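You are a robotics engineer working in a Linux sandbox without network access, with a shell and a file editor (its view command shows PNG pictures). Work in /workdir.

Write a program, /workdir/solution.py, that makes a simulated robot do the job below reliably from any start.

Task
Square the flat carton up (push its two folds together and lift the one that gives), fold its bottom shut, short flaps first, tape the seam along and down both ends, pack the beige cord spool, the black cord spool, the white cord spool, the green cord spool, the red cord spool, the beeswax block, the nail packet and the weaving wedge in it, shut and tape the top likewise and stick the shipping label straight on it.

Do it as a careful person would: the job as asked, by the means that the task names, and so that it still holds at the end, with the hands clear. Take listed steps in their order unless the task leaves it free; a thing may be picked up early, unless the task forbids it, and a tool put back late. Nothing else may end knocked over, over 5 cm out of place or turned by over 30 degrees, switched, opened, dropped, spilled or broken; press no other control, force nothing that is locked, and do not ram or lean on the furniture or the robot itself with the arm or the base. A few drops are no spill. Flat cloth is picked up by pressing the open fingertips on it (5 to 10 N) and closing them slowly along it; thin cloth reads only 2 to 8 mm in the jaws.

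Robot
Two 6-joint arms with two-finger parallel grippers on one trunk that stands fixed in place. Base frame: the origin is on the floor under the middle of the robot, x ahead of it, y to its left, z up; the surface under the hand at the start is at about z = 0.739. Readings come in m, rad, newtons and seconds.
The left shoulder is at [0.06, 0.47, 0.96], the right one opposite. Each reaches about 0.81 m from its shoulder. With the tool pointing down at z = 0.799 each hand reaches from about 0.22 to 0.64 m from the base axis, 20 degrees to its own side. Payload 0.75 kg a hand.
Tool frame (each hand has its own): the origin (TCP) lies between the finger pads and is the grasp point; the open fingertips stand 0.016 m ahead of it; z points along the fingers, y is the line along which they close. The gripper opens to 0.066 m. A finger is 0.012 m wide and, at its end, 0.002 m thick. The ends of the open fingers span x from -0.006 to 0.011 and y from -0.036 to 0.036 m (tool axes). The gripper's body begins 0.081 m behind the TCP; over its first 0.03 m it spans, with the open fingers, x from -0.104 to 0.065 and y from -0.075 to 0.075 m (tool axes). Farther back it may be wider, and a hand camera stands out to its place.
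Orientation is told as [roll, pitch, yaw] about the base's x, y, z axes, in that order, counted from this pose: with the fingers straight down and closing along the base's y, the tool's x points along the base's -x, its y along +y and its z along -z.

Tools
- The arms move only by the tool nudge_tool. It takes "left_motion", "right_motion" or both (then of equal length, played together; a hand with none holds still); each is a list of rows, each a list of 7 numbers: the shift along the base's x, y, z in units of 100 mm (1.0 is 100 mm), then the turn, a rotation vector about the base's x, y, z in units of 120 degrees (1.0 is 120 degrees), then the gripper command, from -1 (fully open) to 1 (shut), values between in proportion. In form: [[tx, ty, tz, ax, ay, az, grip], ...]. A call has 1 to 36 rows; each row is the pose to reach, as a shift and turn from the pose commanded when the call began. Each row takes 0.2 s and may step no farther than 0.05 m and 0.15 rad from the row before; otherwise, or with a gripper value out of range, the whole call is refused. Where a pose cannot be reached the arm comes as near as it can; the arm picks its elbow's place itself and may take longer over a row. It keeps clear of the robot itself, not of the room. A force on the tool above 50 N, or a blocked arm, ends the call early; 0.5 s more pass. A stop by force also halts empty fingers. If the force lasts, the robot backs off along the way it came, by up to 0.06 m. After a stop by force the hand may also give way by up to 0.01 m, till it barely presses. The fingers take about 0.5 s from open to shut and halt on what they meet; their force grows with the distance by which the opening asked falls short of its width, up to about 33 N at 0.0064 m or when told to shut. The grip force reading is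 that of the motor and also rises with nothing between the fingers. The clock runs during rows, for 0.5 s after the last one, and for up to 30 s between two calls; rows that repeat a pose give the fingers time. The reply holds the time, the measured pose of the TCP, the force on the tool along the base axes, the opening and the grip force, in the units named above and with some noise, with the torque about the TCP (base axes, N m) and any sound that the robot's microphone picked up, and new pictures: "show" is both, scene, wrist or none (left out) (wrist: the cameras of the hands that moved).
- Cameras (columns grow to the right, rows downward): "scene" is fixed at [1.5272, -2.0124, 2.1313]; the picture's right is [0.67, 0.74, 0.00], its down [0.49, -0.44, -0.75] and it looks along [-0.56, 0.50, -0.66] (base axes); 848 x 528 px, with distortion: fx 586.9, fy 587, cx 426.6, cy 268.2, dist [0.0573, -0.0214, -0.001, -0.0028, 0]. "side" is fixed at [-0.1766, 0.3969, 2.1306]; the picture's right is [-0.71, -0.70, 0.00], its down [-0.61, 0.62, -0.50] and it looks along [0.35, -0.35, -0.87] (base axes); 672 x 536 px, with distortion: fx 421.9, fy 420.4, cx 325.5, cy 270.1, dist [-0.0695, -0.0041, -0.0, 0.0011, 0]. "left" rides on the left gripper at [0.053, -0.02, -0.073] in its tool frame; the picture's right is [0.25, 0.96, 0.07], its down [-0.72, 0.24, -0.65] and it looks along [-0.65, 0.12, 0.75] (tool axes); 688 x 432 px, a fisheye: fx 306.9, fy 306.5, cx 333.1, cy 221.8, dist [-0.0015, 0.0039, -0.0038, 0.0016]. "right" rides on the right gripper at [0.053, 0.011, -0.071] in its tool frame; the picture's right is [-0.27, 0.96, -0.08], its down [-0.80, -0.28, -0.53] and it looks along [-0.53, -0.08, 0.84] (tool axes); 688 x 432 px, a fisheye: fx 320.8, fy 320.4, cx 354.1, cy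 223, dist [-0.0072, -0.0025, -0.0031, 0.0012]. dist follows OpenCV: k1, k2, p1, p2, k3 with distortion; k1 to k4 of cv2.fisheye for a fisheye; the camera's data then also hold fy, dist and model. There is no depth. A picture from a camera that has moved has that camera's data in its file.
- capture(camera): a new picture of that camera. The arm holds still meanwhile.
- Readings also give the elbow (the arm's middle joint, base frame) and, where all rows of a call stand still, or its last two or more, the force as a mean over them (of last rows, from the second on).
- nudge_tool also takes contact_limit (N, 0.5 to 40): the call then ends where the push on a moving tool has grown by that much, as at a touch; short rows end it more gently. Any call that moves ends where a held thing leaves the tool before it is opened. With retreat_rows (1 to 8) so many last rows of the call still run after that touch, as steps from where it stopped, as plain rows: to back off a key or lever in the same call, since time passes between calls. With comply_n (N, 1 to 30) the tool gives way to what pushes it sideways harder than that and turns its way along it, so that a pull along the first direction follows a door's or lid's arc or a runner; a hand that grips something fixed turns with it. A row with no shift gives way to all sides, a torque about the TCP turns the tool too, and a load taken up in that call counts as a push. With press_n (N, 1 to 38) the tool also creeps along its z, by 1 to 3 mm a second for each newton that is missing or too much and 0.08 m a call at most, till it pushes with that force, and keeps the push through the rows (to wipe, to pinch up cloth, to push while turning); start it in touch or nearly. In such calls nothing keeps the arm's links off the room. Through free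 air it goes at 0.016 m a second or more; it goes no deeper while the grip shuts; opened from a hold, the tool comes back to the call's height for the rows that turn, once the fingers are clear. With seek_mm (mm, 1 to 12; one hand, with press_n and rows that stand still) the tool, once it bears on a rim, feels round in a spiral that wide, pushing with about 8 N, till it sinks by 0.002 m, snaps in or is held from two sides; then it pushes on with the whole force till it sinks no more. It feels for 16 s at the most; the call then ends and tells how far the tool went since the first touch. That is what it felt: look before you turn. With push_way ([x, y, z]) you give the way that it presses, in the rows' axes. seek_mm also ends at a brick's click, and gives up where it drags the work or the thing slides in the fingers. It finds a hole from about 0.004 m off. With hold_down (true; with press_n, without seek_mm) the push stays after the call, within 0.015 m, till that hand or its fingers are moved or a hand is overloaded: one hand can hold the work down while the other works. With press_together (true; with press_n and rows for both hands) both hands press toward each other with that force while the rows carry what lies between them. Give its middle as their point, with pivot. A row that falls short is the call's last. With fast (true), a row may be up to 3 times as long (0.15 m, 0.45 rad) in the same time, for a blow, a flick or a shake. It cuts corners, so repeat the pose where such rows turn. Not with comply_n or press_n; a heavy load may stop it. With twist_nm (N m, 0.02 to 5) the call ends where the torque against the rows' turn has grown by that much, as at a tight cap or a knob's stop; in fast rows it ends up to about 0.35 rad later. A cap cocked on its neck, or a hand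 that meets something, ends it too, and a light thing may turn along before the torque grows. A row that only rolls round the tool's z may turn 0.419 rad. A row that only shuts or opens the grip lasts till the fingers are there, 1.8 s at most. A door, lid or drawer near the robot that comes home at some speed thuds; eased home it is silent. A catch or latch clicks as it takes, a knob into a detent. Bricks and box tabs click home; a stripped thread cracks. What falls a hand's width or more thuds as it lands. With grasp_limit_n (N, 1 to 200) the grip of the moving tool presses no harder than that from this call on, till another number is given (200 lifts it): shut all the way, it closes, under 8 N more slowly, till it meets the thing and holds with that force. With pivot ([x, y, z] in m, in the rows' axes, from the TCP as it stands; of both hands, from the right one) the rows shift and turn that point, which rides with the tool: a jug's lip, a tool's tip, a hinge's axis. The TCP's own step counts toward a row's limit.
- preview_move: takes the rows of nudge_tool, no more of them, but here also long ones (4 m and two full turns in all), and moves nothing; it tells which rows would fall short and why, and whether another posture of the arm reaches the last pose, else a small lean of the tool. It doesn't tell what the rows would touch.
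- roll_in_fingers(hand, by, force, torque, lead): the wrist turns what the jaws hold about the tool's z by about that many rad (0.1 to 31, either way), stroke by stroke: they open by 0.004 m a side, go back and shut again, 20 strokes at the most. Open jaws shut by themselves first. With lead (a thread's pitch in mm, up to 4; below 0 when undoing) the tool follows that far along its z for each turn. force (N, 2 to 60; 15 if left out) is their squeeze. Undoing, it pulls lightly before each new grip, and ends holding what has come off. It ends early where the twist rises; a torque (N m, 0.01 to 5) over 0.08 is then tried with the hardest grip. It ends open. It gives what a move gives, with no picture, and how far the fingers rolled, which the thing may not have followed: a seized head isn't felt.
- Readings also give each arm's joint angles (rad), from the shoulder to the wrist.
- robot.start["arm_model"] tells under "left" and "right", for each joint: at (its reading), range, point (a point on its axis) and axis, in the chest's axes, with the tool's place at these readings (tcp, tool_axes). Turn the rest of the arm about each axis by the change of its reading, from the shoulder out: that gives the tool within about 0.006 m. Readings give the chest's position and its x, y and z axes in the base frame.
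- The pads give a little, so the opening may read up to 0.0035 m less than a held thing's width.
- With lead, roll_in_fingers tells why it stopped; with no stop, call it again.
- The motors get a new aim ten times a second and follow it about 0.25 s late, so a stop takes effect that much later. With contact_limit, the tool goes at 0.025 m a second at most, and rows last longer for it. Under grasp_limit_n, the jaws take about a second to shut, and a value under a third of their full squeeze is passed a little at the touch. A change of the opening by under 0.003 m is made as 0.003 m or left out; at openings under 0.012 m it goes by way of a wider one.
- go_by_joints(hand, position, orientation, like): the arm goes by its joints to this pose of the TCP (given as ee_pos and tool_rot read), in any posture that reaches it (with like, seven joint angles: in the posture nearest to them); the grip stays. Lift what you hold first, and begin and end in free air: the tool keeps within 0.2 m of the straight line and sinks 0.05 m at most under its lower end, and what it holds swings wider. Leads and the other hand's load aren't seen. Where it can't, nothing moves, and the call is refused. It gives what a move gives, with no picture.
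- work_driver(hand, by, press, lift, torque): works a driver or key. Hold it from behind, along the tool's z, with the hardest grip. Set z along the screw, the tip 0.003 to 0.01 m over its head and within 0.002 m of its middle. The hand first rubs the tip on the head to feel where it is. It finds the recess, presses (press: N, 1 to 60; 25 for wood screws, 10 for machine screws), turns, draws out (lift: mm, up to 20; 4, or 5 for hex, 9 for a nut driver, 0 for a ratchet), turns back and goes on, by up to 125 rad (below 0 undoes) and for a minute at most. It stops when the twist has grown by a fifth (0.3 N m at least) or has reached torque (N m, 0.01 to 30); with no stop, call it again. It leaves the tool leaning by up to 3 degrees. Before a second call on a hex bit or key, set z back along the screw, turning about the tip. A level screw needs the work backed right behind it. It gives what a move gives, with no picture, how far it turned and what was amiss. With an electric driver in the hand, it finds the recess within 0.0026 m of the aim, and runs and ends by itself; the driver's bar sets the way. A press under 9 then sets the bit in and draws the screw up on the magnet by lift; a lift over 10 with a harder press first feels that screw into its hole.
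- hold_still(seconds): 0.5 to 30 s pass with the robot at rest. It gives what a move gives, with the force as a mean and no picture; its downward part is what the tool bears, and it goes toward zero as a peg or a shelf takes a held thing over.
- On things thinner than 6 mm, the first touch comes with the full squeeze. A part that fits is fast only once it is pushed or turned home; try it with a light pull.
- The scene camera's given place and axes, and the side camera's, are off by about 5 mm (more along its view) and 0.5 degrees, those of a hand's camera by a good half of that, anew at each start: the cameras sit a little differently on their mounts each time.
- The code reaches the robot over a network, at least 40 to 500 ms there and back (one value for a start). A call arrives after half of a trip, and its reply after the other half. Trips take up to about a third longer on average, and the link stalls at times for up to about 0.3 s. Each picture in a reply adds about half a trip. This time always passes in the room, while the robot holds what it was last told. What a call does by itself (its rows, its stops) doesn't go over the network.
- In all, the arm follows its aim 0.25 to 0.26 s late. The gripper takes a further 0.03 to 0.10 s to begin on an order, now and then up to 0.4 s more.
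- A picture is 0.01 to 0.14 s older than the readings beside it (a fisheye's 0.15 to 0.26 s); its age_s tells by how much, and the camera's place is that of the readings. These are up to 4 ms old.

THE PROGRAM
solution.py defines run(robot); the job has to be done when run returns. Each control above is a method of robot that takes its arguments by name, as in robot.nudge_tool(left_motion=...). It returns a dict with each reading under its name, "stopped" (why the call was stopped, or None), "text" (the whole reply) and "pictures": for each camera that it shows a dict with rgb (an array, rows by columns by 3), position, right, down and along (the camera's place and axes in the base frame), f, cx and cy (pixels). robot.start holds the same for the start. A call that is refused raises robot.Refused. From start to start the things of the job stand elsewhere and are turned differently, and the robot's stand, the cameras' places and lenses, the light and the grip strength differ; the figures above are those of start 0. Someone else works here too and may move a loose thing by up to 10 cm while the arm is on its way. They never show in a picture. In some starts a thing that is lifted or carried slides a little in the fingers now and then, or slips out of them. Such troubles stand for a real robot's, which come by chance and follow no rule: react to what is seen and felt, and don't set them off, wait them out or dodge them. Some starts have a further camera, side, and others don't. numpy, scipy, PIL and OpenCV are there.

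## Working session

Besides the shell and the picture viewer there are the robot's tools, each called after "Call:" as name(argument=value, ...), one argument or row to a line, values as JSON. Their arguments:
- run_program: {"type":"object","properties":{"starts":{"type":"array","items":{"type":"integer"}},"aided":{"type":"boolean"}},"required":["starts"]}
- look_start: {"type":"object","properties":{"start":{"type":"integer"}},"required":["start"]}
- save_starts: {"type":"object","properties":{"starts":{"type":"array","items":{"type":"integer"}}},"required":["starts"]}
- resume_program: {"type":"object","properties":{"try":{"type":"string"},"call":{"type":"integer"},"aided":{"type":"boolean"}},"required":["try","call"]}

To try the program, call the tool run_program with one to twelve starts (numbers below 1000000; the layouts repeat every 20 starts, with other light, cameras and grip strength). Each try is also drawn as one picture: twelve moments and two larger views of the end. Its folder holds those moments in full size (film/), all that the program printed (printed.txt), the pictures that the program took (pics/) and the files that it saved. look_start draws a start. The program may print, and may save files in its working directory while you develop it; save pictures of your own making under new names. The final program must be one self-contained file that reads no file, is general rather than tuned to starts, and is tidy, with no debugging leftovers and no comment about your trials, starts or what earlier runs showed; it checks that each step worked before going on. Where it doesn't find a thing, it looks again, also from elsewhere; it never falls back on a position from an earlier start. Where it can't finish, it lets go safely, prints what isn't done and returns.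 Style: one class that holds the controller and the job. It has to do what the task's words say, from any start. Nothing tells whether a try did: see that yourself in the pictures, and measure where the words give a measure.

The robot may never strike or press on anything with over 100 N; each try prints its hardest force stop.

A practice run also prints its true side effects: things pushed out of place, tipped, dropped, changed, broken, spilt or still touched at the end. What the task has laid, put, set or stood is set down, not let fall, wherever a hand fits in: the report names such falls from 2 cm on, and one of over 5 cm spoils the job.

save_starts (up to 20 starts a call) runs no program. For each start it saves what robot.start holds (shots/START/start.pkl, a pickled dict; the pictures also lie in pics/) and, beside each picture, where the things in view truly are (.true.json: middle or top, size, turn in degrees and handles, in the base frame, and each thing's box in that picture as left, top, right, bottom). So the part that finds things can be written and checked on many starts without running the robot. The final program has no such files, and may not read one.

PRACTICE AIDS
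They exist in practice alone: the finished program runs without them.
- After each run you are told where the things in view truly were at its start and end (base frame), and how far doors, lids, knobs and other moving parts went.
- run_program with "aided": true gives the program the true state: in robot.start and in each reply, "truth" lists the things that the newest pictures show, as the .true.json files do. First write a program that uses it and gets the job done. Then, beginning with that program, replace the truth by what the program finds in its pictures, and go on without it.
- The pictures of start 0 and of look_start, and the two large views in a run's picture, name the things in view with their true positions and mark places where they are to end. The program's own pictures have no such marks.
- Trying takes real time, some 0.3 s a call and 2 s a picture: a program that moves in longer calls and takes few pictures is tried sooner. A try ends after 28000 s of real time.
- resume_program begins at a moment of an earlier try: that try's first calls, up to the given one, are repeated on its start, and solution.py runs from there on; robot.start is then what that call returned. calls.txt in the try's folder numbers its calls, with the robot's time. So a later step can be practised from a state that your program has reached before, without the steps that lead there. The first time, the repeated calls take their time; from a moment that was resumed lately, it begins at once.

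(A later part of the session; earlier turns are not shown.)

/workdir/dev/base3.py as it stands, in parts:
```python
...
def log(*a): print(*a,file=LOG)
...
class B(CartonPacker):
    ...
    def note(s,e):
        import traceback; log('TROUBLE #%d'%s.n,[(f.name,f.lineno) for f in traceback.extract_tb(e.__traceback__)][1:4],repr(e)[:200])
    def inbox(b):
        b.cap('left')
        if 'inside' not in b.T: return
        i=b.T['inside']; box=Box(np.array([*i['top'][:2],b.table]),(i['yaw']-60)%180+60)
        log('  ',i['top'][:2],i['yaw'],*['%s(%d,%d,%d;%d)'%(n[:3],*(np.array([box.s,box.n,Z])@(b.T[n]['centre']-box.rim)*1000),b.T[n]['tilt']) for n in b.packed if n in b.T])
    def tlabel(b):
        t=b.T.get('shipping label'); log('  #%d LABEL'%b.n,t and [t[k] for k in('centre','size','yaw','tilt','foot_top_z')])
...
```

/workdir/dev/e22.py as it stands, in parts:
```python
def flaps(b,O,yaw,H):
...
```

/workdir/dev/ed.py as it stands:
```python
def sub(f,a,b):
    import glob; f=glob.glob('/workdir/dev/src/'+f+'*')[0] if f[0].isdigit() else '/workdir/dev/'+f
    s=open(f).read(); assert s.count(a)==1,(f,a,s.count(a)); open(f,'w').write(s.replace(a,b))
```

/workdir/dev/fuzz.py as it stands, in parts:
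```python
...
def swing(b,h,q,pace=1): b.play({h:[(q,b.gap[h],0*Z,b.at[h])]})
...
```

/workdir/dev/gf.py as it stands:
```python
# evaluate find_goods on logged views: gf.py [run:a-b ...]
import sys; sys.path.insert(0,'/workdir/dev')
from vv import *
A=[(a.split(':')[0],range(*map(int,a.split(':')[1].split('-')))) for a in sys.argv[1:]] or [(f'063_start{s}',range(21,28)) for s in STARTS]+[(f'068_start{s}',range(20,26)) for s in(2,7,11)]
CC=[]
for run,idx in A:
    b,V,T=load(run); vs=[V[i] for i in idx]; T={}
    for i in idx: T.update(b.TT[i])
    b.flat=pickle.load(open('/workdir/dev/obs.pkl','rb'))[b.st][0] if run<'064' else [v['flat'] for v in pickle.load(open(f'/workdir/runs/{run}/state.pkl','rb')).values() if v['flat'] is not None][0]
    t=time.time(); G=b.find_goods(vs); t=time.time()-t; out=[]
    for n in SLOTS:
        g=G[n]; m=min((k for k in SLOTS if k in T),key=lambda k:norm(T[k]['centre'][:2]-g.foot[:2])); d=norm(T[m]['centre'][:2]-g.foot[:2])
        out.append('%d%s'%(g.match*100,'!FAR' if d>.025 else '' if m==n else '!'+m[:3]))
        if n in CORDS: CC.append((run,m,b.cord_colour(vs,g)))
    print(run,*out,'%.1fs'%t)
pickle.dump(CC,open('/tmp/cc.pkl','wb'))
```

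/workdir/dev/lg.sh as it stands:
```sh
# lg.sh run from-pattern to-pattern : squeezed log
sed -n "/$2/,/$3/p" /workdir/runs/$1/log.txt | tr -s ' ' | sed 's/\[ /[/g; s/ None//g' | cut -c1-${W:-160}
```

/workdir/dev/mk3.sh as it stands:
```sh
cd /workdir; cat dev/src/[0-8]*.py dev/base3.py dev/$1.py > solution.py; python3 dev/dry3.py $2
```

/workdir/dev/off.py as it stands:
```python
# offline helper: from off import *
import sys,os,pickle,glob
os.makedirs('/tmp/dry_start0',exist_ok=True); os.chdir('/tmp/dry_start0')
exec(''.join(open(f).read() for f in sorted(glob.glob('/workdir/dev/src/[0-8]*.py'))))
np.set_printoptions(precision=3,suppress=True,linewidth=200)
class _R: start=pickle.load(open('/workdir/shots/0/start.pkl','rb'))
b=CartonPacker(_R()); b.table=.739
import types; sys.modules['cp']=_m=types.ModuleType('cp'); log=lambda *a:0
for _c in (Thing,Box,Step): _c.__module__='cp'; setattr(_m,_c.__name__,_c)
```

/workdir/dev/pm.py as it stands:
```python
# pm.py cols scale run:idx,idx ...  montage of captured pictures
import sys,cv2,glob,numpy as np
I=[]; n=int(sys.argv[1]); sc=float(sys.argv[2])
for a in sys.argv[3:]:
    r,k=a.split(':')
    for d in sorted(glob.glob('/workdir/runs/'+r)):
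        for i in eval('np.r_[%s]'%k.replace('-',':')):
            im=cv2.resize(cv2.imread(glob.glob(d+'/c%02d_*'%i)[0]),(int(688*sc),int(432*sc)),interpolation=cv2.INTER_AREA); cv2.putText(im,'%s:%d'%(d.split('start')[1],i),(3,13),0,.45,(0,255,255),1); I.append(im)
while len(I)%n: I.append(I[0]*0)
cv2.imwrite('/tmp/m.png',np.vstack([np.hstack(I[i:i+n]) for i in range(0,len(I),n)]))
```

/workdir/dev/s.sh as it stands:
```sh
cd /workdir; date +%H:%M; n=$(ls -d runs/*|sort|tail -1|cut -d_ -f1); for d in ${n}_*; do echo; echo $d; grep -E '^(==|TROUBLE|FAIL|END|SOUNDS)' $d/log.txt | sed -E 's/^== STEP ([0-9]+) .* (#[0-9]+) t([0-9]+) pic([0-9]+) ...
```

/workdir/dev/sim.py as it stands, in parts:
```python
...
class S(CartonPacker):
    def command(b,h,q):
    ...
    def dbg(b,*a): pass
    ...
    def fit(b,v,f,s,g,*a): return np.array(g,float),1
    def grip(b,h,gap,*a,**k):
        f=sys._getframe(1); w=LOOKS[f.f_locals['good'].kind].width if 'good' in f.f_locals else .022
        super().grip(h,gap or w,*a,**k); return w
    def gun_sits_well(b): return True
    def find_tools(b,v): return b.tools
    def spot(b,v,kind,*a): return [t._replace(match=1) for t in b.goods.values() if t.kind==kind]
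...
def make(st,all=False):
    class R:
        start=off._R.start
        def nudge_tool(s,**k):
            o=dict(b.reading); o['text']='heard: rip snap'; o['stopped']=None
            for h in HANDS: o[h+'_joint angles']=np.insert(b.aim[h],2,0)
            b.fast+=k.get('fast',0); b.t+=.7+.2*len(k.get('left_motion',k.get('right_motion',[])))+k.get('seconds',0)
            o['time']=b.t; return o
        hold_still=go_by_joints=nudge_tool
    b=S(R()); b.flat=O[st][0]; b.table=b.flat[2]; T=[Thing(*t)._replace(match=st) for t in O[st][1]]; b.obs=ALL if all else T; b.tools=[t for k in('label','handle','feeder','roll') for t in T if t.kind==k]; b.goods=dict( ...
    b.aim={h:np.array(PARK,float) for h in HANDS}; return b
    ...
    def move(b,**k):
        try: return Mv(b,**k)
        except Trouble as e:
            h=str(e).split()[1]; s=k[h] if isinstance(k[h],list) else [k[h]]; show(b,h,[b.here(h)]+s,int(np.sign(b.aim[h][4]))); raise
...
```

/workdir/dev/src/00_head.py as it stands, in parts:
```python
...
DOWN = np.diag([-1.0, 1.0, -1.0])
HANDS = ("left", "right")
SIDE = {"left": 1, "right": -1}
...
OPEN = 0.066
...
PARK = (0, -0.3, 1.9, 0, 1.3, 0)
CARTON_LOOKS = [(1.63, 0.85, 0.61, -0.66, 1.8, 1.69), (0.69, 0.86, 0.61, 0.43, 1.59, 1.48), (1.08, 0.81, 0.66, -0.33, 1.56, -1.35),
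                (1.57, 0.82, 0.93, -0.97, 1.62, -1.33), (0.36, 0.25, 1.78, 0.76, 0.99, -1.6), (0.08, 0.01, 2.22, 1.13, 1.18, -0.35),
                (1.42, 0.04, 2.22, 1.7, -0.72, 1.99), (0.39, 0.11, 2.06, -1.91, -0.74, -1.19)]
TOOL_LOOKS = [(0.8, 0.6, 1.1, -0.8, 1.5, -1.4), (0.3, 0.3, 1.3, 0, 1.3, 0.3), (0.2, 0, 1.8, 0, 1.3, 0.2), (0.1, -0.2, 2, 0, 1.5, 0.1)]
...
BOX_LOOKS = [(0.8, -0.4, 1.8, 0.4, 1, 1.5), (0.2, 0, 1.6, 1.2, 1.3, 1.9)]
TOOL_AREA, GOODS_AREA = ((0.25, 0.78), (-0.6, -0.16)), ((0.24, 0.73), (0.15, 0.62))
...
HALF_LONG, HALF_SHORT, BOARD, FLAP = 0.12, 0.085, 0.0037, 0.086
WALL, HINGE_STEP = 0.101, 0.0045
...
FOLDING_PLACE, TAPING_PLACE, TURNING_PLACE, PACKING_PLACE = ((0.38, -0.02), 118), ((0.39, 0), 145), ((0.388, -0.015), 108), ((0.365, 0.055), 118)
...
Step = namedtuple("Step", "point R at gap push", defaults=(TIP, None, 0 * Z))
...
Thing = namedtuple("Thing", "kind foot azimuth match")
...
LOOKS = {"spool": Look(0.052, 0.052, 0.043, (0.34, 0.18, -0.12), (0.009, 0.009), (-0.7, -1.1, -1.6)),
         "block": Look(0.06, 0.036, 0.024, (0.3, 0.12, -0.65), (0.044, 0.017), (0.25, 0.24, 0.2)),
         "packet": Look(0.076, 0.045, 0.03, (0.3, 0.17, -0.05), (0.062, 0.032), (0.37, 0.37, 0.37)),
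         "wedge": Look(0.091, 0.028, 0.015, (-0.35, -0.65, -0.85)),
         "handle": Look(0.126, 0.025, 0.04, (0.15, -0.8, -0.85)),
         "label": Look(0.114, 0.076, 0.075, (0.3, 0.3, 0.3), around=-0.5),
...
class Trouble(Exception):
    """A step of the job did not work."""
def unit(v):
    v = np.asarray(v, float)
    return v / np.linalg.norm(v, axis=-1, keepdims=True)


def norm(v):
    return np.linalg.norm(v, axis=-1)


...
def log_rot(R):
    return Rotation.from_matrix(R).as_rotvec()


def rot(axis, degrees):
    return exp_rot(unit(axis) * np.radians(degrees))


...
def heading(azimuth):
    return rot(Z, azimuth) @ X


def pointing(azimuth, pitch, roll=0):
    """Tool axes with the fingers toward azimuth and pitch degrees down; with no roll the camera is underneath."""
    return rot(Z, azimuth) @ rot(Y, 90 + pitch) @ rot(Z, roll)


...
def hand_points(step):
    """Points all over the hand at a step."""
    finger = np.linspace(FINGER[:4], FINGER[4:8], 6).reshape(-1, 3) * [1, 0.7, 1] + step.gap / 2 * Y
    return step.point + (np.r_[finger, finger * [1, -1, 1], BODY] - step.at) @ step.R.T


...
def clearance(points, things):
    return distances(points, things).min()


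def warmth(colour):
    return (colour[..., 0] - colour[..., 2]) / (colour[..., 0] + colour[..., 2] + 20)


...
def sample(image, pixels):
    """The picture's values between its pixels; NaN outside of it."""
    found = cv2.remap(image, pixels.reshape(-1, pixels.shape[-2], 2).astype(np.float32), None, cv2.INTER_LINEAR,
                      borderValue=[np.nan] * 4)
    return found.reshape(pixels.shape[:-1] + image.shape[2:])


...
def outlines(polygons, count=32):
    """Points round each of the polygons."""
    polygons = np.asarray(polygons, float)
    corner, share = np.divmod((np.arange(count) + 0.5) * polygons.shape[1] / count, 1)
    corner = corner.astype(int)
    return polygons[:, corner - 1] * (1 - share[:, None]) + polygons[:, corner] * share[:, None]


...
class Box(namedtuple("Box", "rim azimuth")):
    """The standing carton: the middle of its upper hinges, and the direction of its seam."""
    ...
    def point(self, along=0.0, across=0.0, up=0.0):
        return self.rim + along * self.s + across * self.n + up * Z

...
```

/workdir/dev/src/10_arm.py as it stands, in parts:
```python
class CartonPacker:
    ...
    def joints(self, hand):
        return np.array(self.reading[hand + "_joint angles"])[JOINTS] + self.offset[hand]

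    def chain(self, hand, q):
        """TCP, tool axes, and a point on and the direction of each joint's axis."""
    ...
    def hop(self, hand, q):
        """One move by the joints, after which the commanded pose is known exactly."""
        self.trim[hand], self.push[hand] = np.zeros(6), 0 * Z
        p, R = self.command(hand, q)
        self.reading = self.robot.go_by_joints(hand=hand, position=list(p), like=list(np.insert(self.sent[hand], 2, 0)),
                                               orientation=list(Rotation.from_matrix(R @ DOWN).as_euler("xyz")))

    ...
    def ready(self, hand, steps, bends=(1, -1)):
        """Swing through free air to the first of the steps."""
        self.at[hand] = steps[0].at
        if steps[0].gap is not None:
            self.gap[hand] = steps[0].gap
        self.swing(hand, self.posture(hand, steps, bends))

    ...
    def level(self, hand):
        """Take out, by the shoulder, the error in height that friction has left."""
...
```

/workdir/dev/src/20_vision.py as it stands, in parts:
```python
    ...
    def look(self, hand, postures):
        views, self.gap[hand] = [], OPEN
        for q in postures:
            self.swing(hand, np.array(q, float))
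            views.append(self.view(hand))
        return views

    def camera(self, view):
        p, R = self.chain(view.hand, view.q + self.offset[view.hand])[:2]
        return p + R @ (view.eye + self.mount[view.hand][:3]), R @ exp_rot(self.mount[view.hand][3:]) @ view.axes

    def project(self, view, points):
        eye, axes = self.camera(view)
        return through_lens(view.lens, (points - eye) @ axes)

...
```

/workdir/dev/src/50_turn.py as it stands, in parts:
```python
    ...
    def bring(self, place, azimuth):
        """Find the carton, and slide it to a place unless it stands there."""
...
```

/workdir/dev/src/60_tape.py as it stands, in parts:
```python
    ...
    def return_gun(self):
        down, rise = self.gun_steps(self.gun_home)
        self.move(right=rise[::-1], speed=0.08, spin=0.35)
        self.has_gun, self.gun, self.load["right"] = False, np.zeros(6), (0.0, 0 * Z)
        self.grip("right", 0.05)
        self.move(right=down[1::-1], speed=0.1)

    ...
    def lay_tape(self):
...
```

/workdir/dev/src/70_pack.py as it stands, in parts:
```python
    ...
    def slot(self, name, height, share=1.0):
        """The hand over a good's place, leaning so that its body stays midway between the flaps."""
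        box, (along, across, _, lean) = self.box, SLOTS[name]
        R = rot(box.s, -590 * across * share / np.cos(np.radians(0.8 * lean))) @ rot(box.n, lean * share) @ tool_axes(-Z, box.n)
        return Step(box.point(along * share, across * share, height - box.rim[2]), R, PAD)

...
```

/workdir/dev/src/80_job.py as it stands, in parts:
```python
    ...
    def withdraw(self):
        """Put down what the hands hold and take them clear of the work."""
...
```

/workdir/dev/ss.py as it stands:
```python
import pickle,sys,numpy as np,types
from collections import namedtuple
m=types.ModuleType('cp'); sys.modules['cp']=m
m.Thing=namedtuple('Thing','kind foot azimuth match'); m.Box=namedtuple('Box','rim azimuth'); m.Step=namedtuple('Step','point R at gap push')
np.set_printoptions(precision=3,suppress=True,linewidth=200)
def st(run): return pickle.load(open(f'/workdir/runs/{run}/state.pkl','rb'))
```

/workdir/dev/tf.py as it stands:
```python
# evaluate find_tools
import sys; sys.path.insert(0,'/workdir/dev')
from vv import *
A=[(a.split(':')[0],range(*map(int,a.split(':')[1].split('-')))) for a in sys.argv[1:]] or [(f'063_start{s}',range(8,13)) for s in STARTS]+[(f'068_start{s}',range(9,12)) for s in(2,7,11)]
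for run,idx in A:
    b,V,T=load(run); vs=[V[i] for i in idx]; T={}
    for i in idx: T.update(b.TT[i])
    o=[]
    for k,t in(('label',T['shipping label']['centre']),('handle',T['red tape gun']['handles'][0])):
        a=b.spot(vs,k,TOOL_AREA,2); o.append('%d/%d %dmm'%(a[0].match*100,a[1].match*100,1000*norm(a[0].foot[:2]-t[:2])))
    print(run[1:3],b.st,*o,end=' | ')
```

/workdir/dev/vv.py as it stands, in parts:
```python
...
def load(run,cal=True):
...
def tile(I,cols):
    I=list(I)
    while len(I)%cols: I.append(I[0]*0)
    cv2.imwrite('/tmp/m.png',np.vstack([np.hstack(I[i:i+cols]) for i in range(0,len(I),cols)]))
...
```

```bash
cd /workdir && sed -n 464p runs/068_start2/calls.txt | cut -c1-300; ls runs/068_start2 | grep -v '^c[0-9]' | tr '\n' ' '; python3 - <<'E'
import sys; sys.path.insert(0,'dev')
from ss import *
for r in('068_start2','068_start7','068_start11'):
    S=st(r); o=[]
    for n in sorted(S)[1:]:
        for h in('left','right'):
            a,b=S[n-1]['sent'][h],S[n]['sent'][h]
            if a[4]*b[4]<0:
                rows=max(1,(S[n]['reading']['time']-S[n-1]['reading']['time']-.9)/.2); q=np.array(S[n]['reading'][h+'_joint angles'])[[0,1,3,4,5,6]]
                o.append('%s%d:%.2f/%.2f%s'%(h[0],n,abs(b-a)[3]/rows,abs(b-a)[4]/rows,'!' if abs(q-b).max()>.15 else ''))
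    print(r,*o)
E
```

```text
464 1104.1 s nudge_tool
calls.txt film film.png log.pkl log.txt pics printed.txt solution.py state.pkl 068_start2 r23:0.03/0.09 r30:0.05/0.11 l61:0.03/0.09 l68:0.07/0.06 l88:0.07/0.06 l93:0.10/0.05 l100:0.09/0.05 l122:0.06/0.09 r140:0.06/0.10 l145:0.07/0.09 l152:0.05/0.07 r158:0.09/0.07 r192:0.06/0.05 r245:0.07/0.05 r253:0.09/0.06 r257:0.15/0.18 l277:0.08/0.09 l284:0.09/0.12 r298:0.10/0.25 r300:0.19/0.19 r464:0.62/0.57! r465:0.64/0.46 r487:0.45/0.43! r488:0.69/0.45 r510:0.16/0.16 r519:0.11/0.06 r531:0.05/0.10 l536:0.07/0.09 l543:0.05/0.07 r549:0.08/0.08 r583:0.06/0.05 l619:0.09/0.10 l628:0.07/0.05 r634:0.07/0.05 r642:0.09/0.06 r646:0.10/0.25 r675:0.03/0.08 r719:0.08/0.08
068_start7 r23:0.03/0.09 r30:0.05/0.10 l61:0.03/0.08 l68:0.07/0.06 l88:0.07/0.06 l93:0.10/0.06 l100:0.09/0.05 l123:0.06/0.09 r141:0.06/0.10 l146:0.06/0.09 l153:0.05/0.07 r159:0.09/0.06 r193:0.06/0.05 r244:0.07/0.04 r252:0.08/0.06 r256:0.80/0.83! r257:0.94/0.71 r263:0.10/0.04 r279:0.16/0.11 r288:0.09/0.07 r305:0.06/0.05 r358:0.07/0.05 r366:0.09/0.06 r370:0.15/0.15 l390:0.07/0.08 l397:0.09/0.12 r411:0.09/0.22 r413:0.17/0.17 r551:0.10/0.05 r555:0.17/0.17
068_start11 r23:0.03/0.10 r30:0.06/0.11 l61:0.03/0.10 l68:0.07/0.06 l88:0.07/0.06 l94:0.10/0.05 l101:0.10/0.05 l122:0.06/0.09 r140:0.06/0.10 l145:0.07/0.09 l152:0.05/0.07 r158:0.10/0.07 r192:0.06/0.05 r246:0.07/0.05 r254:0.09/0.06 r258:0.13/0.15 l278:0.08/0.09 l285:0.09/0.12 r299:0.06/0.20 r301:0.17/0.17 r465:0.27/0.24 r474:0.10/0.05 r486:0.05/0.10 l491:0.07/0.09 l498:0.05/0.07 r504:0.08/0.08 r538:0.06/0.05 l576:0.09/0.10 l585:0.07/0.05 r591:0.07/0.05 r599:0.09/0.06 r603:0.10/0.25 r632:0.03/0.08 r676:0.08/0.08
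```

```bash
cd /workdir && sh dev/s.sh | cut -c1-900; sh dev/lg.sh 068_start11 'STEP 15' END | grep -v '^box'; python3 dev/pm.py 4 .45 '068_start11:76-88' 2>&1 | tail -1; ls runs/068_start11/c*.jpg | wc -l
```

```text
16:19

runs/068_start11
S0#1p0 S1#87p26 S2#121p28 S3#151p32 SOUNDS rrrrrrrrrr snap S4#277p58 S5#314p66 S6#331p68 S7#348p70 S8#365p72 S9#382p74 S10#399p76 S11#416p78 S12#433p80 S13#450p82 S14#497p90 SOUNDS rrrrrrrrrrr snapr snap S15#622p116 END 681 
runs/068_start2
S0#1p0 S1#87p26 S2#121p28 S3#151p32 SOUNDS rrrrrrrrrrr snap S4#276p58 S5#313p66 S6#330p68 S7#347p70 S8#364p72 S9#381p74 S10#398p76 S11#415p78 S12#432p80 S13#449p82 TROUBLE #464 fold 777 bring 840 shove_box 857 Troublea move fell short TROUBLE #487 fold 777 bring 840 shove_box 857 Troublea move fell short S14#542p98 SOUNDS rrrrrrrrrr snap S15#665p124 END 724 
runs/068_start7
S0#1p0 S1#87p26 S2#122p28 S3#152p32 SOUNDS rrrrrrrrrr snap TROUBLE #256 tape 1020 bring 840 shove_box 857 Troublea move fell short SOUNDS r snaprrrrrrrrr snap S4#389p78 S5#426p86 TROUBLE #451 pack 1075 pick 1050 Troublethe beige cord spool is not where it was S6#507p105 S7#524p107 TROUBLE #529 pack 1075 pick 1050 Troublethe white cord spool is not where it was S8#603p124 S9#620p126 S10#637p128 TROUBLE #642 pack 1075 pick 1050 Troublethe beeswax block is not where it was TROUBLE #686 pack 1075 pick 1050 Troublethe beeswax block is not where it was TROUBLE #730 pack 1075 pick 1050 Troublethe beeswax block is not where it was END 738 
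== STEP 15 stick the label on #622 t1491 pic116
label [0.596 -0.294 0.81 0.062] [-0.002 0. -0. 0.062] 0.8148148148148148
#635 L1112 l [1 2 -2] r [0 0 -1] 90 [0.391, -0.008, 0.745] -69.0 
#638 L1113 l [1 2 -2] r [1 0 -1] 90 [0.391, -0.008, 0.745] -69.0 
0.0009
 #644 LABEL [[0.555, -0.283, 0.841], [0.076, 0.114, 0.0], -89.0, 33, [0.812, 0.869]]
 #649 LABEL [[0.357, -0.04, 0.927], [0.076, 0.114, 0.0], 22.0, 43, [0.89, 0.963]]
 #652 LABEL [[0.353, -0.029, 0.867], [0.076, 0.114, 0.0], 21.0, 28, [0.841, 0.893]]
 #655 LABEL [[0.351, -0.025, 0.851], [0.076, 0.114, 0.0], 21.0, 0, [0.841, 0.861]]
 #661 LABEL [[0.353, -0.027, 0.851], [0.076, 0.114, 0.0], 21.0, 0, [0.841, 0.861]]
 #664 LABEL [[0.354, -0.03, 0.844], [0.076, 0.114, 0.0], 21.0, 0, [0.841, 0.847]]
#681 L625 l [2 2 0] r [2 -2 -3] 90 [0.396, -0.018, 0.745] -69.0 
 #681 LABEL [[0.357, -0.038, 0.842], [0.076, 0.114, 0.0], 22.0, 0, [0.841, 0.842]]
END 681
133
```

```bash
cd /workdir && python3 dev/pm.py 4 .42 '068_start11:119-133' '068_start11:114-116'
```

```text
(no output)
```

View /tmp/m.png

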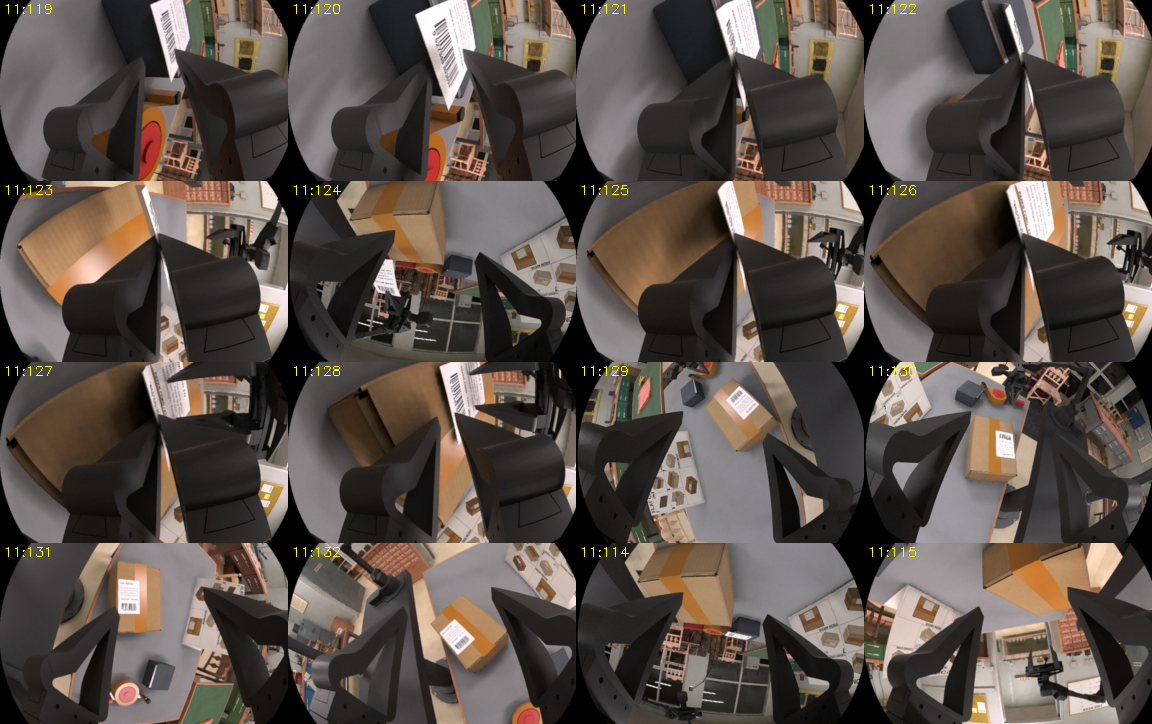

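```bash
cd /workdir && cat > dev/tc.py <<'E'
import sys; sys.path.insert(0,'/workdir/dev')
from vv import *
import re,warnings; warnings.simplefilter('ignore'); I=[]
for run in sys.argv[1:]:
  for run in sorted(glob.glob('/workdir/runs/'+run)):
    run=run.split('/')[-1]; b,V,T=load(run); S=pickle.load(open(f'/workdir/runs/{run}/state.pkl','rb'))
    for k,n,p in re.findall(r'STEP (4|15) .* #(\d+) t\d+ pic(\d+)',open(f'/workdir/runs/{run}/log.txt').read()):
        box=S[int(n)]['box']; vs=V[int(p)-6:int(p)]; rows=[]
        for e,v in((1,[vs[4]]),(0,vs[:4]),(-1,[vs[5]])):
            L=[(e*.1237,-u) for u in np.arange(0,.07,.002)[::-e]] if e else [(a,BOARD) for a in np.arange(.12,-.12,-.002)]
            P=np.array([[box.point(a,c,u) for c in np.arange(-.08,.081,.002)] for a,u in L]); c=np.nanmedian([sample(x.colour,b.project(x,P)) for x in v],0); rows.append(c)
        im=np.vstack(rows); w=warmth(im); d=np.nanmedian(w[:,35:46],1)-np.nanmedian(w[:,np.r_[10:20,61:71]],1)
        print(run[1:3],b.st,k,*['%.0f'%(100*d[i]) for i in(3,12,18,24,30,45,65,85,105,125,145,159,165,171,177,186)]); I.append(np.nan_to_num(im).astype('u1')[...,::-1])
tile(I,min(len(I),14))
E
python3 dev/tc.py '068*'
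```

```text
68 11 4 1 27 nan nan nan 21 12 4 3 13 24 21 21 24 26 -0
68 11 15 22 24 25 25 26 25 19 12 11 20 26 19 20 20 21 nan
68 2 4 0 38 nan nan nan 26 17 7 7 19 22 26 25 27 29 -0
68 2 15 29 30 30 31 31 30 23 15 9 18 20 23 22 22 6 26
68 7 4 0 nan nan nan nan 23 20 13 8 9 12 25 24 23 25 -1
```

View /tmp/m.png

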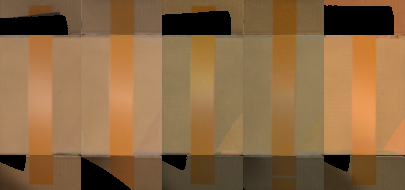

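```bash
cd /workdir && python3 - <<'E'
import sys; sys.path.insert(0,'dev')
from vv import *
b,V,T=load('068_start11'); b.offset={h:np.zeros(6) for h in HANDS}
D={}
for v in V[114:116]:
    m=np.pad(np.uint8(~np.isnan(v.colour[...,0])),1); D[v.hand]=(v,cv2.distanceTransform(m,cv2.DIST_L2,3)[1:-1,1:-1])
def sc(q):
    o=[]
    for h,(v,d) in D.items():
        for z in(.187,.105):
            box=Box(np.array([*TURNING_PLACE[0],.739+z]),108); P=np.array([[box.point(SIDE[h]*.124,c,u) for c in(-.05,0,.05) for u in(-.015,-.035)]])
            o.append(np.nan_to_num(sample(d,b.project(v._replace(q=np.array(q)),P))).min())
            o.append(1000*clearance(hand_points(Step(*b.chain(h,np.array(q))[:2],0*Z,OPEN)),[Thing('carton',box.point(up=-.3),108,1),Thing('table',Z*(.739+.075),0,1)]))
    return np.array(o)
q0=np.array(CARTON_LOOKS[4]); print(sc(q0).round()); [print(sc(q).round()) for q in CARTON_LOOKS[5:]]
rng=np.random.default_rng(0); best=max((np.round(q0+rng.uniform(-1,1,6)*[.2,.2,.2,.4,.3,.6],1) for _ in range(1500)),key=lambda q:sc(q).min()); print(best,sc(best).round())
q0=np.array(BOX_LOOKS[1]); print(sc(q0).round());best=max((np.round(q0+rng.uniform(-1,1,6)*[.3,.3,.3,.5,.5,.6],1) for _ in range(1500)),key=lambda q:min(sc(q).min(),50)+50*min(unit(b.camera(v._replace(q=q))[0]-Box(np.array([*TURNING_PLACE[0],.82]),108).point(SIDE[h]*.124))@heading(108)*SIDE[h] for h,(v,d) in D.items())); print(best,sc(best).round(),[unit(b.camera(v._replace(q=best))[0]-Box(np.array([*TURNING_PLACE[0],.82]),108).point(SIDE[h]*.124))@heading(108)*SIDE[h] for h,(v,d) in D.items()])
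E
```

```text
[ 0. 52. 38. 83.  0. 50.  0. 83.]
[  0. 113.  15. 113.   0.  85.  66. 113.]
[ 20.  26.   0. 102.   0.  39.   0. 102.]
[ 0. 39. 37. 90. 11. 39.  0. 90.]
[ 0.5  0.2  1.7  0.4  1.1 -2.1] [44. 37. 27. 97. 27. 34. 19. 89.]
[ 43. 203.  33. 266.   0. 192.   0. 267.]
[-0.1 -0.1  1.3  1.   1.3  2.5] [ 64. 316.  76. 386.  68. 306.  53. 388.] [np.float64(0.40220582465174826), np.float64(0.44351980843107053)]
```

```bash
cd /workdir && python3 - <<'E'
import sys; sys.path.insert(0,'dev')
from vv import *
b,V,T=load('068_start11'); b.offset={h:np.zeros(6) for h in HANDS}
D={}
for v in V[114:116]:
    m=np.pad(np.uint8(~np.isnan(v.colour[...,0])),1); D[v.hand]=(v,cv2.distanceTransform(m,cv2.DIST_L2,3)[1:-1,1:-1])
def sc(q):
    o=[]
    for h,(v,d) in D.items():
        v=v._replace(q=np.array(q))
        for z in(.187,.105):
            box=Box(np.array([*TURNING_PLACE[0],.739+z]),108); P=np.array([[box.point(SIDE[h]*.124,c,u) for c in(-.05,0,.05) for u in(-.015,-.035)]])
            o.append([np.nan_to_num(sample(d,b.project(v,P))).min(),1000*clearance(hand_points(Step(*b.chain(h,np.array(q))[:2],0*Z,OPEN)),[Thing('carton',box.point(up=-.3),108,1),Thing('table',Z*(.739+.075),0,1)]),90*unit(b.camera(v)[0]-box.point(SIDE[h]*.124))@heading(108)*SIDE[h]])
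    return np.array(o).min(0)
rng=np.random.default_rng(0);q=np.array([0,0,1.5,1,1.3,2.4])
for k in range(6): q=max([q]+[np.round(q+rng.uniform(-1,1,6)*.2,1) for _ in range(300)],key=lambda q:sc(q).min()-10*(q[5]>2.6)); 
print(q,sc(q))
E
```

```text
[-1.   0.2  1.8  1.3  1.5  2.3] [ 77.116 189.398  78.057]
```

```bash
cd /workdir && cat > /tmp/w.py <<'E'
import sys; sys.path.insert(0,'dev')
from vv import *
b,V,T=load('068_start11'); b.offset={h:np.zeros(6) for h in HANDS}
D={}
for v in V[114:116]:
    m=np.pad(np.uint8(~np.isnan(v.colour[...,0])),1); D[v.hand]=(v,cv2.distanceTransform(m,cv2.DIST_L2,3)[1:-1,1:-1])
def sc(q):
    o=[]
    for h,(v,d) in D.items():
        v=v._replace(q=np.array(q))
        for z in(.187,.105):
            box=Box(np.array([*TURNING_PLACE[0],.739+z]),108); P=np.array([[box.point(SIDE[h]*.124,c,u) for c in(-.05,0,.05) for u in(-.015,-.035)]])
            o.append([np.nan_to_num(sample(d,b.project(v,P))).min(),600*clearance(hand_points(Step(*b.chain(h,np.array(q))[:2],0*Z,OPEN)),[Thing('carton',box.point(up=-.3),108,1),Thing('table',Z*(.739+.075),0,1)]),70*unit(b.camera(v)[0]-box.point(SIDE[h]*.124))@heading(108)*SIDE[h]])
    return np.array(o).min(0)
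rng=np.random.default_rng(0);q=np.array([0.1,0,1.5,1,1.3,2.4])
for k in range(6): q=max([q]+[np.round(q+rng.uniform(-1,1,6)*.2,1) for _ in range(300)],key=lambda q:sc(q).min()-30*(q[5]>2.6 or q[0]<0)); 
print(q,sc(q),b.chain('left',q)[0])
E
python3 /tmp/w.py
```

```text
[0.  0.  2.1 1.3 0.7 2.5] [49.212 90.199 44.859] [0.493 0.346 1.002]
```

```bash
cd /workdir && python3 - <<'E'
import sys; sys.path.insert(0,'dev')
from ed import sub
sub('00','''OPEN = 0.066
''','''STRIDE = np.array([0.2, 0.2, 0.2, 0.09, 0.1, 0.2])
OPEN = 0.066
''')
sub('00',"the joints' stiffness, sag and friction lag.","the joints' stiffness, sag, friction lag and longest stride.")
sub('00','''TOOL_AREA, GOODS''','''WALL_LOOK = (0, 0, 2.1, 1.3, 0.7, 2.5)
TOOL_AREA, GOODS''')
sub('00','''SIDE = {"left": 1, "right": -1}
''','''SIDE = {"left": 1, "right": -1}
ATTEMPTS = 4
''')
sub('10','np.abs(np.diff(lines[h], axis=0)).sum(0).max() / 0.2 + 1)','max(np.abs(np.diff(lines[h], axis=0)).sum(0) / STRIDE) + 1)')
sub('10','''        rows = int(10 * max(max(norm(a[0] - b[0]) / 0.035, norm(log_rot(a[1] @ b[1].T)) / 0.11)
                                   for a, b in zip(poses, poses[1:])) + 1)
''','''        paces = [max(norm(a[0] - b[0]) / 0.035, norm(log_rot(a[1] @ b[1].T)) / 0.11) for a, b in zip(poses, poses[1:])]
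        rows = int(max(10 * max(paces), *np.abs(q - start) / STRIDE) + 1)
''')
sub('10','''        """One move by the joints, after which the commanded pose is known exactly."""
        self.trim[hand], self.push[hand] = np.zeros(6), 0 * Z
        p, R = self.command(hand, q)
        self.reading = self.robot.go_by_joints(hand=hand, position=list(p), like=list(np.insert(self.sent[hand], 2, 0)),
                                               orientation=list(Rotation.from_matrix(R @ DOWN).as_euler("xyz")))
''','''        """A short move by the joints, if the arm agrees to it, after which the commanded pose is known exactly."""
        before, self.trim[hand], self.push[hand] = self.sent[hand], np.zeros(6), 0 * Z
        p, R = self.command(hand, q)
        try:
            self.reading = self.robot.go_by_joints(hand=hand, position=list(p), like=list(np.insert(self.sent[hand], 2, 0)),
                                                   orientation=list(Rotation.from_matrix(R @ DOWN).as_euler("xyz")))
        except self.robot.Refused:
            self.sent[hand] = before; log('HOP REFUSED')

    def park(self, hand):
        if not np.allclose(self.aim[hand], PARK):
            self.swing(hand, np.array(PARK))
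            self.hop(hand, self.aim[hand])
''')
sub('20','''        self.swing("left", np.array(PARK))
''','''        self.park("left")
''')
sub('20','''            self.swing(hand, np.array(PARK))
''','''            self.park(hand)
''')
sub('20','''        self.aim = {h: self.aim[h] + self.offset[h] for h in HANDS}
''','''        self.aim = {hand: self.joints(hand) for hand in HANDS}
        if match < 0.55:
            raise Trouble("the flat carton is not to be seen")
''')
sub('70','''        self.swing("right", np.array(PARK))
''','''        self.park("right")
''')
sub('70','''        seen = min(self.spot([self.view("left")], good.kind, GOODS_AREA, 5), key=lambda thing: norm(thing.foot - good.foot)); log(name, good.foot, round(good.match, 2), seen.foot - good.foot, round(seen.match, 2))
        if seen.match < 0.4 or norm(seen.foot - good.foot) > 0.012:
            raise Trouble(f"the {name} is not where it was")
''','''        seen, = self.spot([self.view("left")], good.kind, good.foot[:2, None] + [-0.02, 0.02]); log(name, good.foot, round(good.match, 2), seen.foot - good.foot, round(seen.match, 2))
        if seen.match < 0.4 or norm(seen.foot - good.foot) > 0.012:
            if not self.failures:
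                raise Trouble(f"the {name} is not where it was")
            seen = good
''')
sub('70','0.6 < width / LOOKS[good.kind].width < 1.2','0.8 < width / LOOKS[good.kind].width < 1.28')
sub('70','''        good = self.goods[name]
''','''        good = self.goods[name]
        if good.match < 0.4:
            raise Trouble(f"the {name} is not to be seen")
''')
sub('70','''        self.move(left=[down[0], above], speed=0.12); self.inbox()
''','''        self.move(left=self.slot(name, down[2].point[2] + 0.028, 0.78)); self.dbg()
        self.move(left=above, speed=0.12); self.inbox()
''')
sub('60','''    def tape(self):
        self.bring(*TAPING_PLACE)
''','''    def tape_seam(self):
        self.bring(*TAPING_PLACE)
''')
sub('60','''        self.lay_tape(); log('SOUNDS', self.sounds)
''','''        self.lay_tape(); log('SOUNDS', self.sounds)
        self.taped = True
''')
sub('60','''        self.return_gun()
        self.bring(*TURNING_PLACE)
        views = [view for hand in HANDS for view in self.look(hand, CARTON_LOOKS[4:5])]; self.seen_at = self.reading["time"]
        if self.flaps.min() < 70:
            raise Trouble("the tape does not hold the flaps")
''','''        self.return_gun()

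    def tape_on_wall(self, hand):
        """Whether the middle of the end wall on a hand's side shows the tape's colour."""
        view, = self.look(hand, [WALL_LOOK])
        points = np.array([[self.box.point(SIDE[hand] * (HALF_LONG + BOARD), across, -down) for down in np.linspace(0.015, 0.03, 6)]
                           for across in (-0.055, 0, 0.055)])
        one, middle, other = np.median(warmth(sample(view.colour, self.project(view, points))), 1); log('tab', one, middle, other)
        return not middle < np.fmin(one, other) + 0.07

    def tape(self):
        if not self.taped:
            self.tape_seam()
        self.bring(*TURNING_PLACE)
        on_walls = [self.tape_on_wall(hand) for hand in HANDS]
        self.taped, self.seen_at = False, self.reading["time"]
        if self.flaps.min() < 70 or not all(on_walls):
            raise Trouble("the tape does not run along the seam and down both ends")
''')
sub('00','self.has_gun, self.gun, self.gun_home, self.sounds = False, np.zeros(6), None, ""','self.has_gun, self.gun, self.gun_home, self.sounds, self.taped = False, np.zeros(6), None, "", False')
sub('80','''    tries = 3

''','')
sub('80','''            self.swing(hand, np.array(PARK))
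''','''            self.park(hand)
''')
sub('80','''        for self.failures in range(self.tries):
            try:
                step()
                return True
            except (Trouble, self.robot.Refused) as trouble:
                self.note(trouble)
                with suppress(Trouble, self.robot.Refused):
                    self.withdraw()
        return False
''','''        for self.failures in range(ATTEMPTS):
            try:
                if self.failures:
                    self.withdraw()
                step()
                return True
            except (Trouble, self.robot.Refused) as trouble:
                self.note(trouble)
        with suppress(Trouble, self.robot.Refused):
            self.withdraw()
        return False
''')
E
cat > dev/src/75_label.py <<'E'

    # ------------------------------------------------------------------ labelling

    def flat_label(self, x):
        corners = np.array([[1, 1, 0], [-1, 1, 0], [-1, -1, 0], [1, -1, 0]]) * LOOKS["label"][:3] / 2
        return outlines([corners @ rot(Z, x[3]).T + x[:3]], 48)

    def take_label(self, then):
        """Pinch the end of the label that stands out over the feeder, as flatly as the hand's room allows, and peel it off."""
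        views = self.look("right", TOOL_LOOKS[1:])
        self.tools = self.find_tools(views)
        guess = [*self.tools[0].foot + LOOKS["label"].height * Z, self.tools[0].azimuth]
        place, match = self.fit(views, whiteness, self.flat_label, guess, [0.01, 0.01, 0.003, 10], 15); log('label', place, place - guess, match)
        if match < 0.4:
            raise Trouble("the label is not to be seen on its feeder")

        def pinch(pitch, back, up, gap=0.0):
            return Step(place[:3] - (0.041 + back) * heading(place[3]) + up * Z, pointing(place[3], pitch, 90), gap=gap)

        def room(pitch):
            return min(0.008, *(clearance(hand_points(pinch(pitch, back, 0, 0.026)), self.tools[1::2]) for back in (0, 0.035)))

        pitch = max(range(22, 39, 4), key=room); log('pitch', pitch, room(pitch))
        take = [pinch(pitch, back, up, 0.026) for back, up in ((0.05, 0.08), (0.035, 0.002), (0, 0))]
        peel = [pinch(pitch, back, up) for back, up in ((0.01, 0.005), (0.04, 0.05), (0.04, 0.15))]
        self.ready("right", take + peel + then)
        self.move(right=take[1])
        self.level("right"); self.view("right")
        self.move(right=take[2], speed=0.03)
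        log(self.grip("right", 0, hold=5, grasp_limit_n=200))
        self.move(right=peel[:2], speed=0.03); self.tlabel()
        self.move(right=[peel[2], then[0]], speed=0.1)

    def label_is_on(self):
        views = [view for hand in HANDS for view in self.look(hand, BOX_LOOKS[:1])]
        guess = [*self.box.point(0, LABEL_ACROSS, BOARD), self.box.azimuth]
        found, match = self.fit(views, whiteness, self.flat_label, guess, [0.02, 0.02, 0.003, 10], 25); log('on', found - guess, match); self.tlabel(); self.dbg()
        return match > 0.5

    def label(self):
        def lay(along, up, gap=0.0):
            return Step(self.box.point(along, LABEL_ACROSS, BOARD + up), pointing(self.box.azimuth, 30, 90), gap=gap)

        def press(along, up, force=0.0):
            return Step(self.box.point(along, LABEL_ACROSS, BOARD + up), pointing(self.box.azimuth + 180, 65), gap=0.04, push=-force * Z)

        def dab(*places):
            for along in places:
                self.move(left=[press(along, 0.012), press(along, 0, 6), press(along, 0, 6), press(along, 0.012)])

        self.bring(*TURNING_PLACE)
        if self.failures and self.label_is_on():
            return
        down = [lay(-0.045, 0.11), lay(-0.041, 0.04), lay(-0.041, 0.008)]
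        self.take_label(down)
        self.move(right=down[1], speed=0.03)
        self.move(right=down[2], speed=0.02)
        self.ready("left", [press(0.04, 0.08), press(0, 0)])
        dab(0.04, 0.015)
        self.move(left=[press(-0.005, 0.012), press(-0.005, 0, 8)])
        self.move(right=[lay(-0.041, 0.01, 0.012), lay(-0.08, 0.01, 0.012)], speed=0.02)
        self.move(right=lay(-0.16, 0.08, 0.012), speed=0.1)
        dab(-0.005, -0.028, -0.048)
        self.move(left=press(0, 0.1), speed=0.1)
        if not self.label_is_on():
            raise Trouble("the label is not on the carton")
E
sed -i 's/    def gun_sits_well(b): return True/    def gun_sits_well(b): return True\n    def tape_on_wall(b,h): return b.look(h,[WALL_LOOK])/; s/def spot(b,v,kind,\*a): return .*/def spot(b,v,kind,a): return [min((t._replace(match=1) for t in b.goods.values()),key=lambda t:norm(t.foot[:2]-a.mean(1)))]/; s/b.goods=dict(zip(SLOTS,\[t for/b.goods=dict(zip(SLOTS,[t._replace(match=1) for/' dev/sim.py; time python3 dev/fuzz.py 0 20; sh dev/mk3.sh f19
```

```text
dry END 0
Traceback (most recent call last):
  File "<stdin>", line 105, in <module>
  File "/workdir/dev/ed.py", line 3, in sub
    s=open(f).read(); assert s.count(a)==1,(f,a,s.count(a)); open(f,'w').write(s.replace(a,b))
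                             ^^^^^^^^^^^^^
AssertionError: ('/workdir/dev/src/00_head.py', 'self.has_gun, self.gun, self.gun_home, self.sounds = False, np.zeros(6), None, ""', 0)
Traceback (most recent call last):
  File "/workdir/dev/fuzz.py", line 22, in <module>
    try: step()
         ~~~~^^
  File "<string>", line 1056, in tape
AttributeError: 'S' object has no attribute 'taped'. Did you mean: 'tape'?

real	0m0.921s
user	0m1.065s
sys	0m0.028s
```

```bash
cd /workdir && python3 - <<'E'
import sys; sys.path.insert(0,'dev')
from ed import sub
sub('10','self.has_gun, self.gun, self.gun_home, self.sounds = False, np.zeros(6), None, ""','self.has_gun, self.gun, self.gun_home, self.sounds, self.taped = False, np.zeros(6), None, "", False')
sub('00','''WALL, HINGE_STEP = 0.101, 0.0045
''','''WALL, HINGE_STEP, LABEL_ACROSS = 0.101, 0.0045, -0.04
''')
sub('80','''    tries = 3

''','')
sub('80','''            self.swing(hand, np.array(PARK))
''','''            self.park(hand)
''')
sub('80','''        for self.failures in range(self.tries):
            try:
                step()
                return True
            except (Trouble, self.robot.Refused) as trouble:
                self.note(trouble)
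                with suppress(Trouble, self.robot.Refused):
                    self.withdraw()
        return False
''','''        for self.failures in range(ATTEMPTS):
            try:
                if self.failures:
                    self.withdraw()
                step()
                return True
            except (Trouble, self.robot.Refused) as trouble:
                self.note(trouble)
        with suppress(Trouble, self.robot.Refused):
            self.withdraw()
        return False
''')
E
time python3 dev/fuzz.py 0 20; sh dev/mk3.sh f19; grep -h '^cal' runs/06[4-8]*/log.txt | sed 's/.*\] //' | cut -c1-4 | tr '\n' ' '
```

```text
dry END 0

0.96 0.97 0.94 0.96 0.97 0.93 0.96 0.97 0.94 
real	0m44.109s
user	0m44.225s
sys	0m0.056s
```

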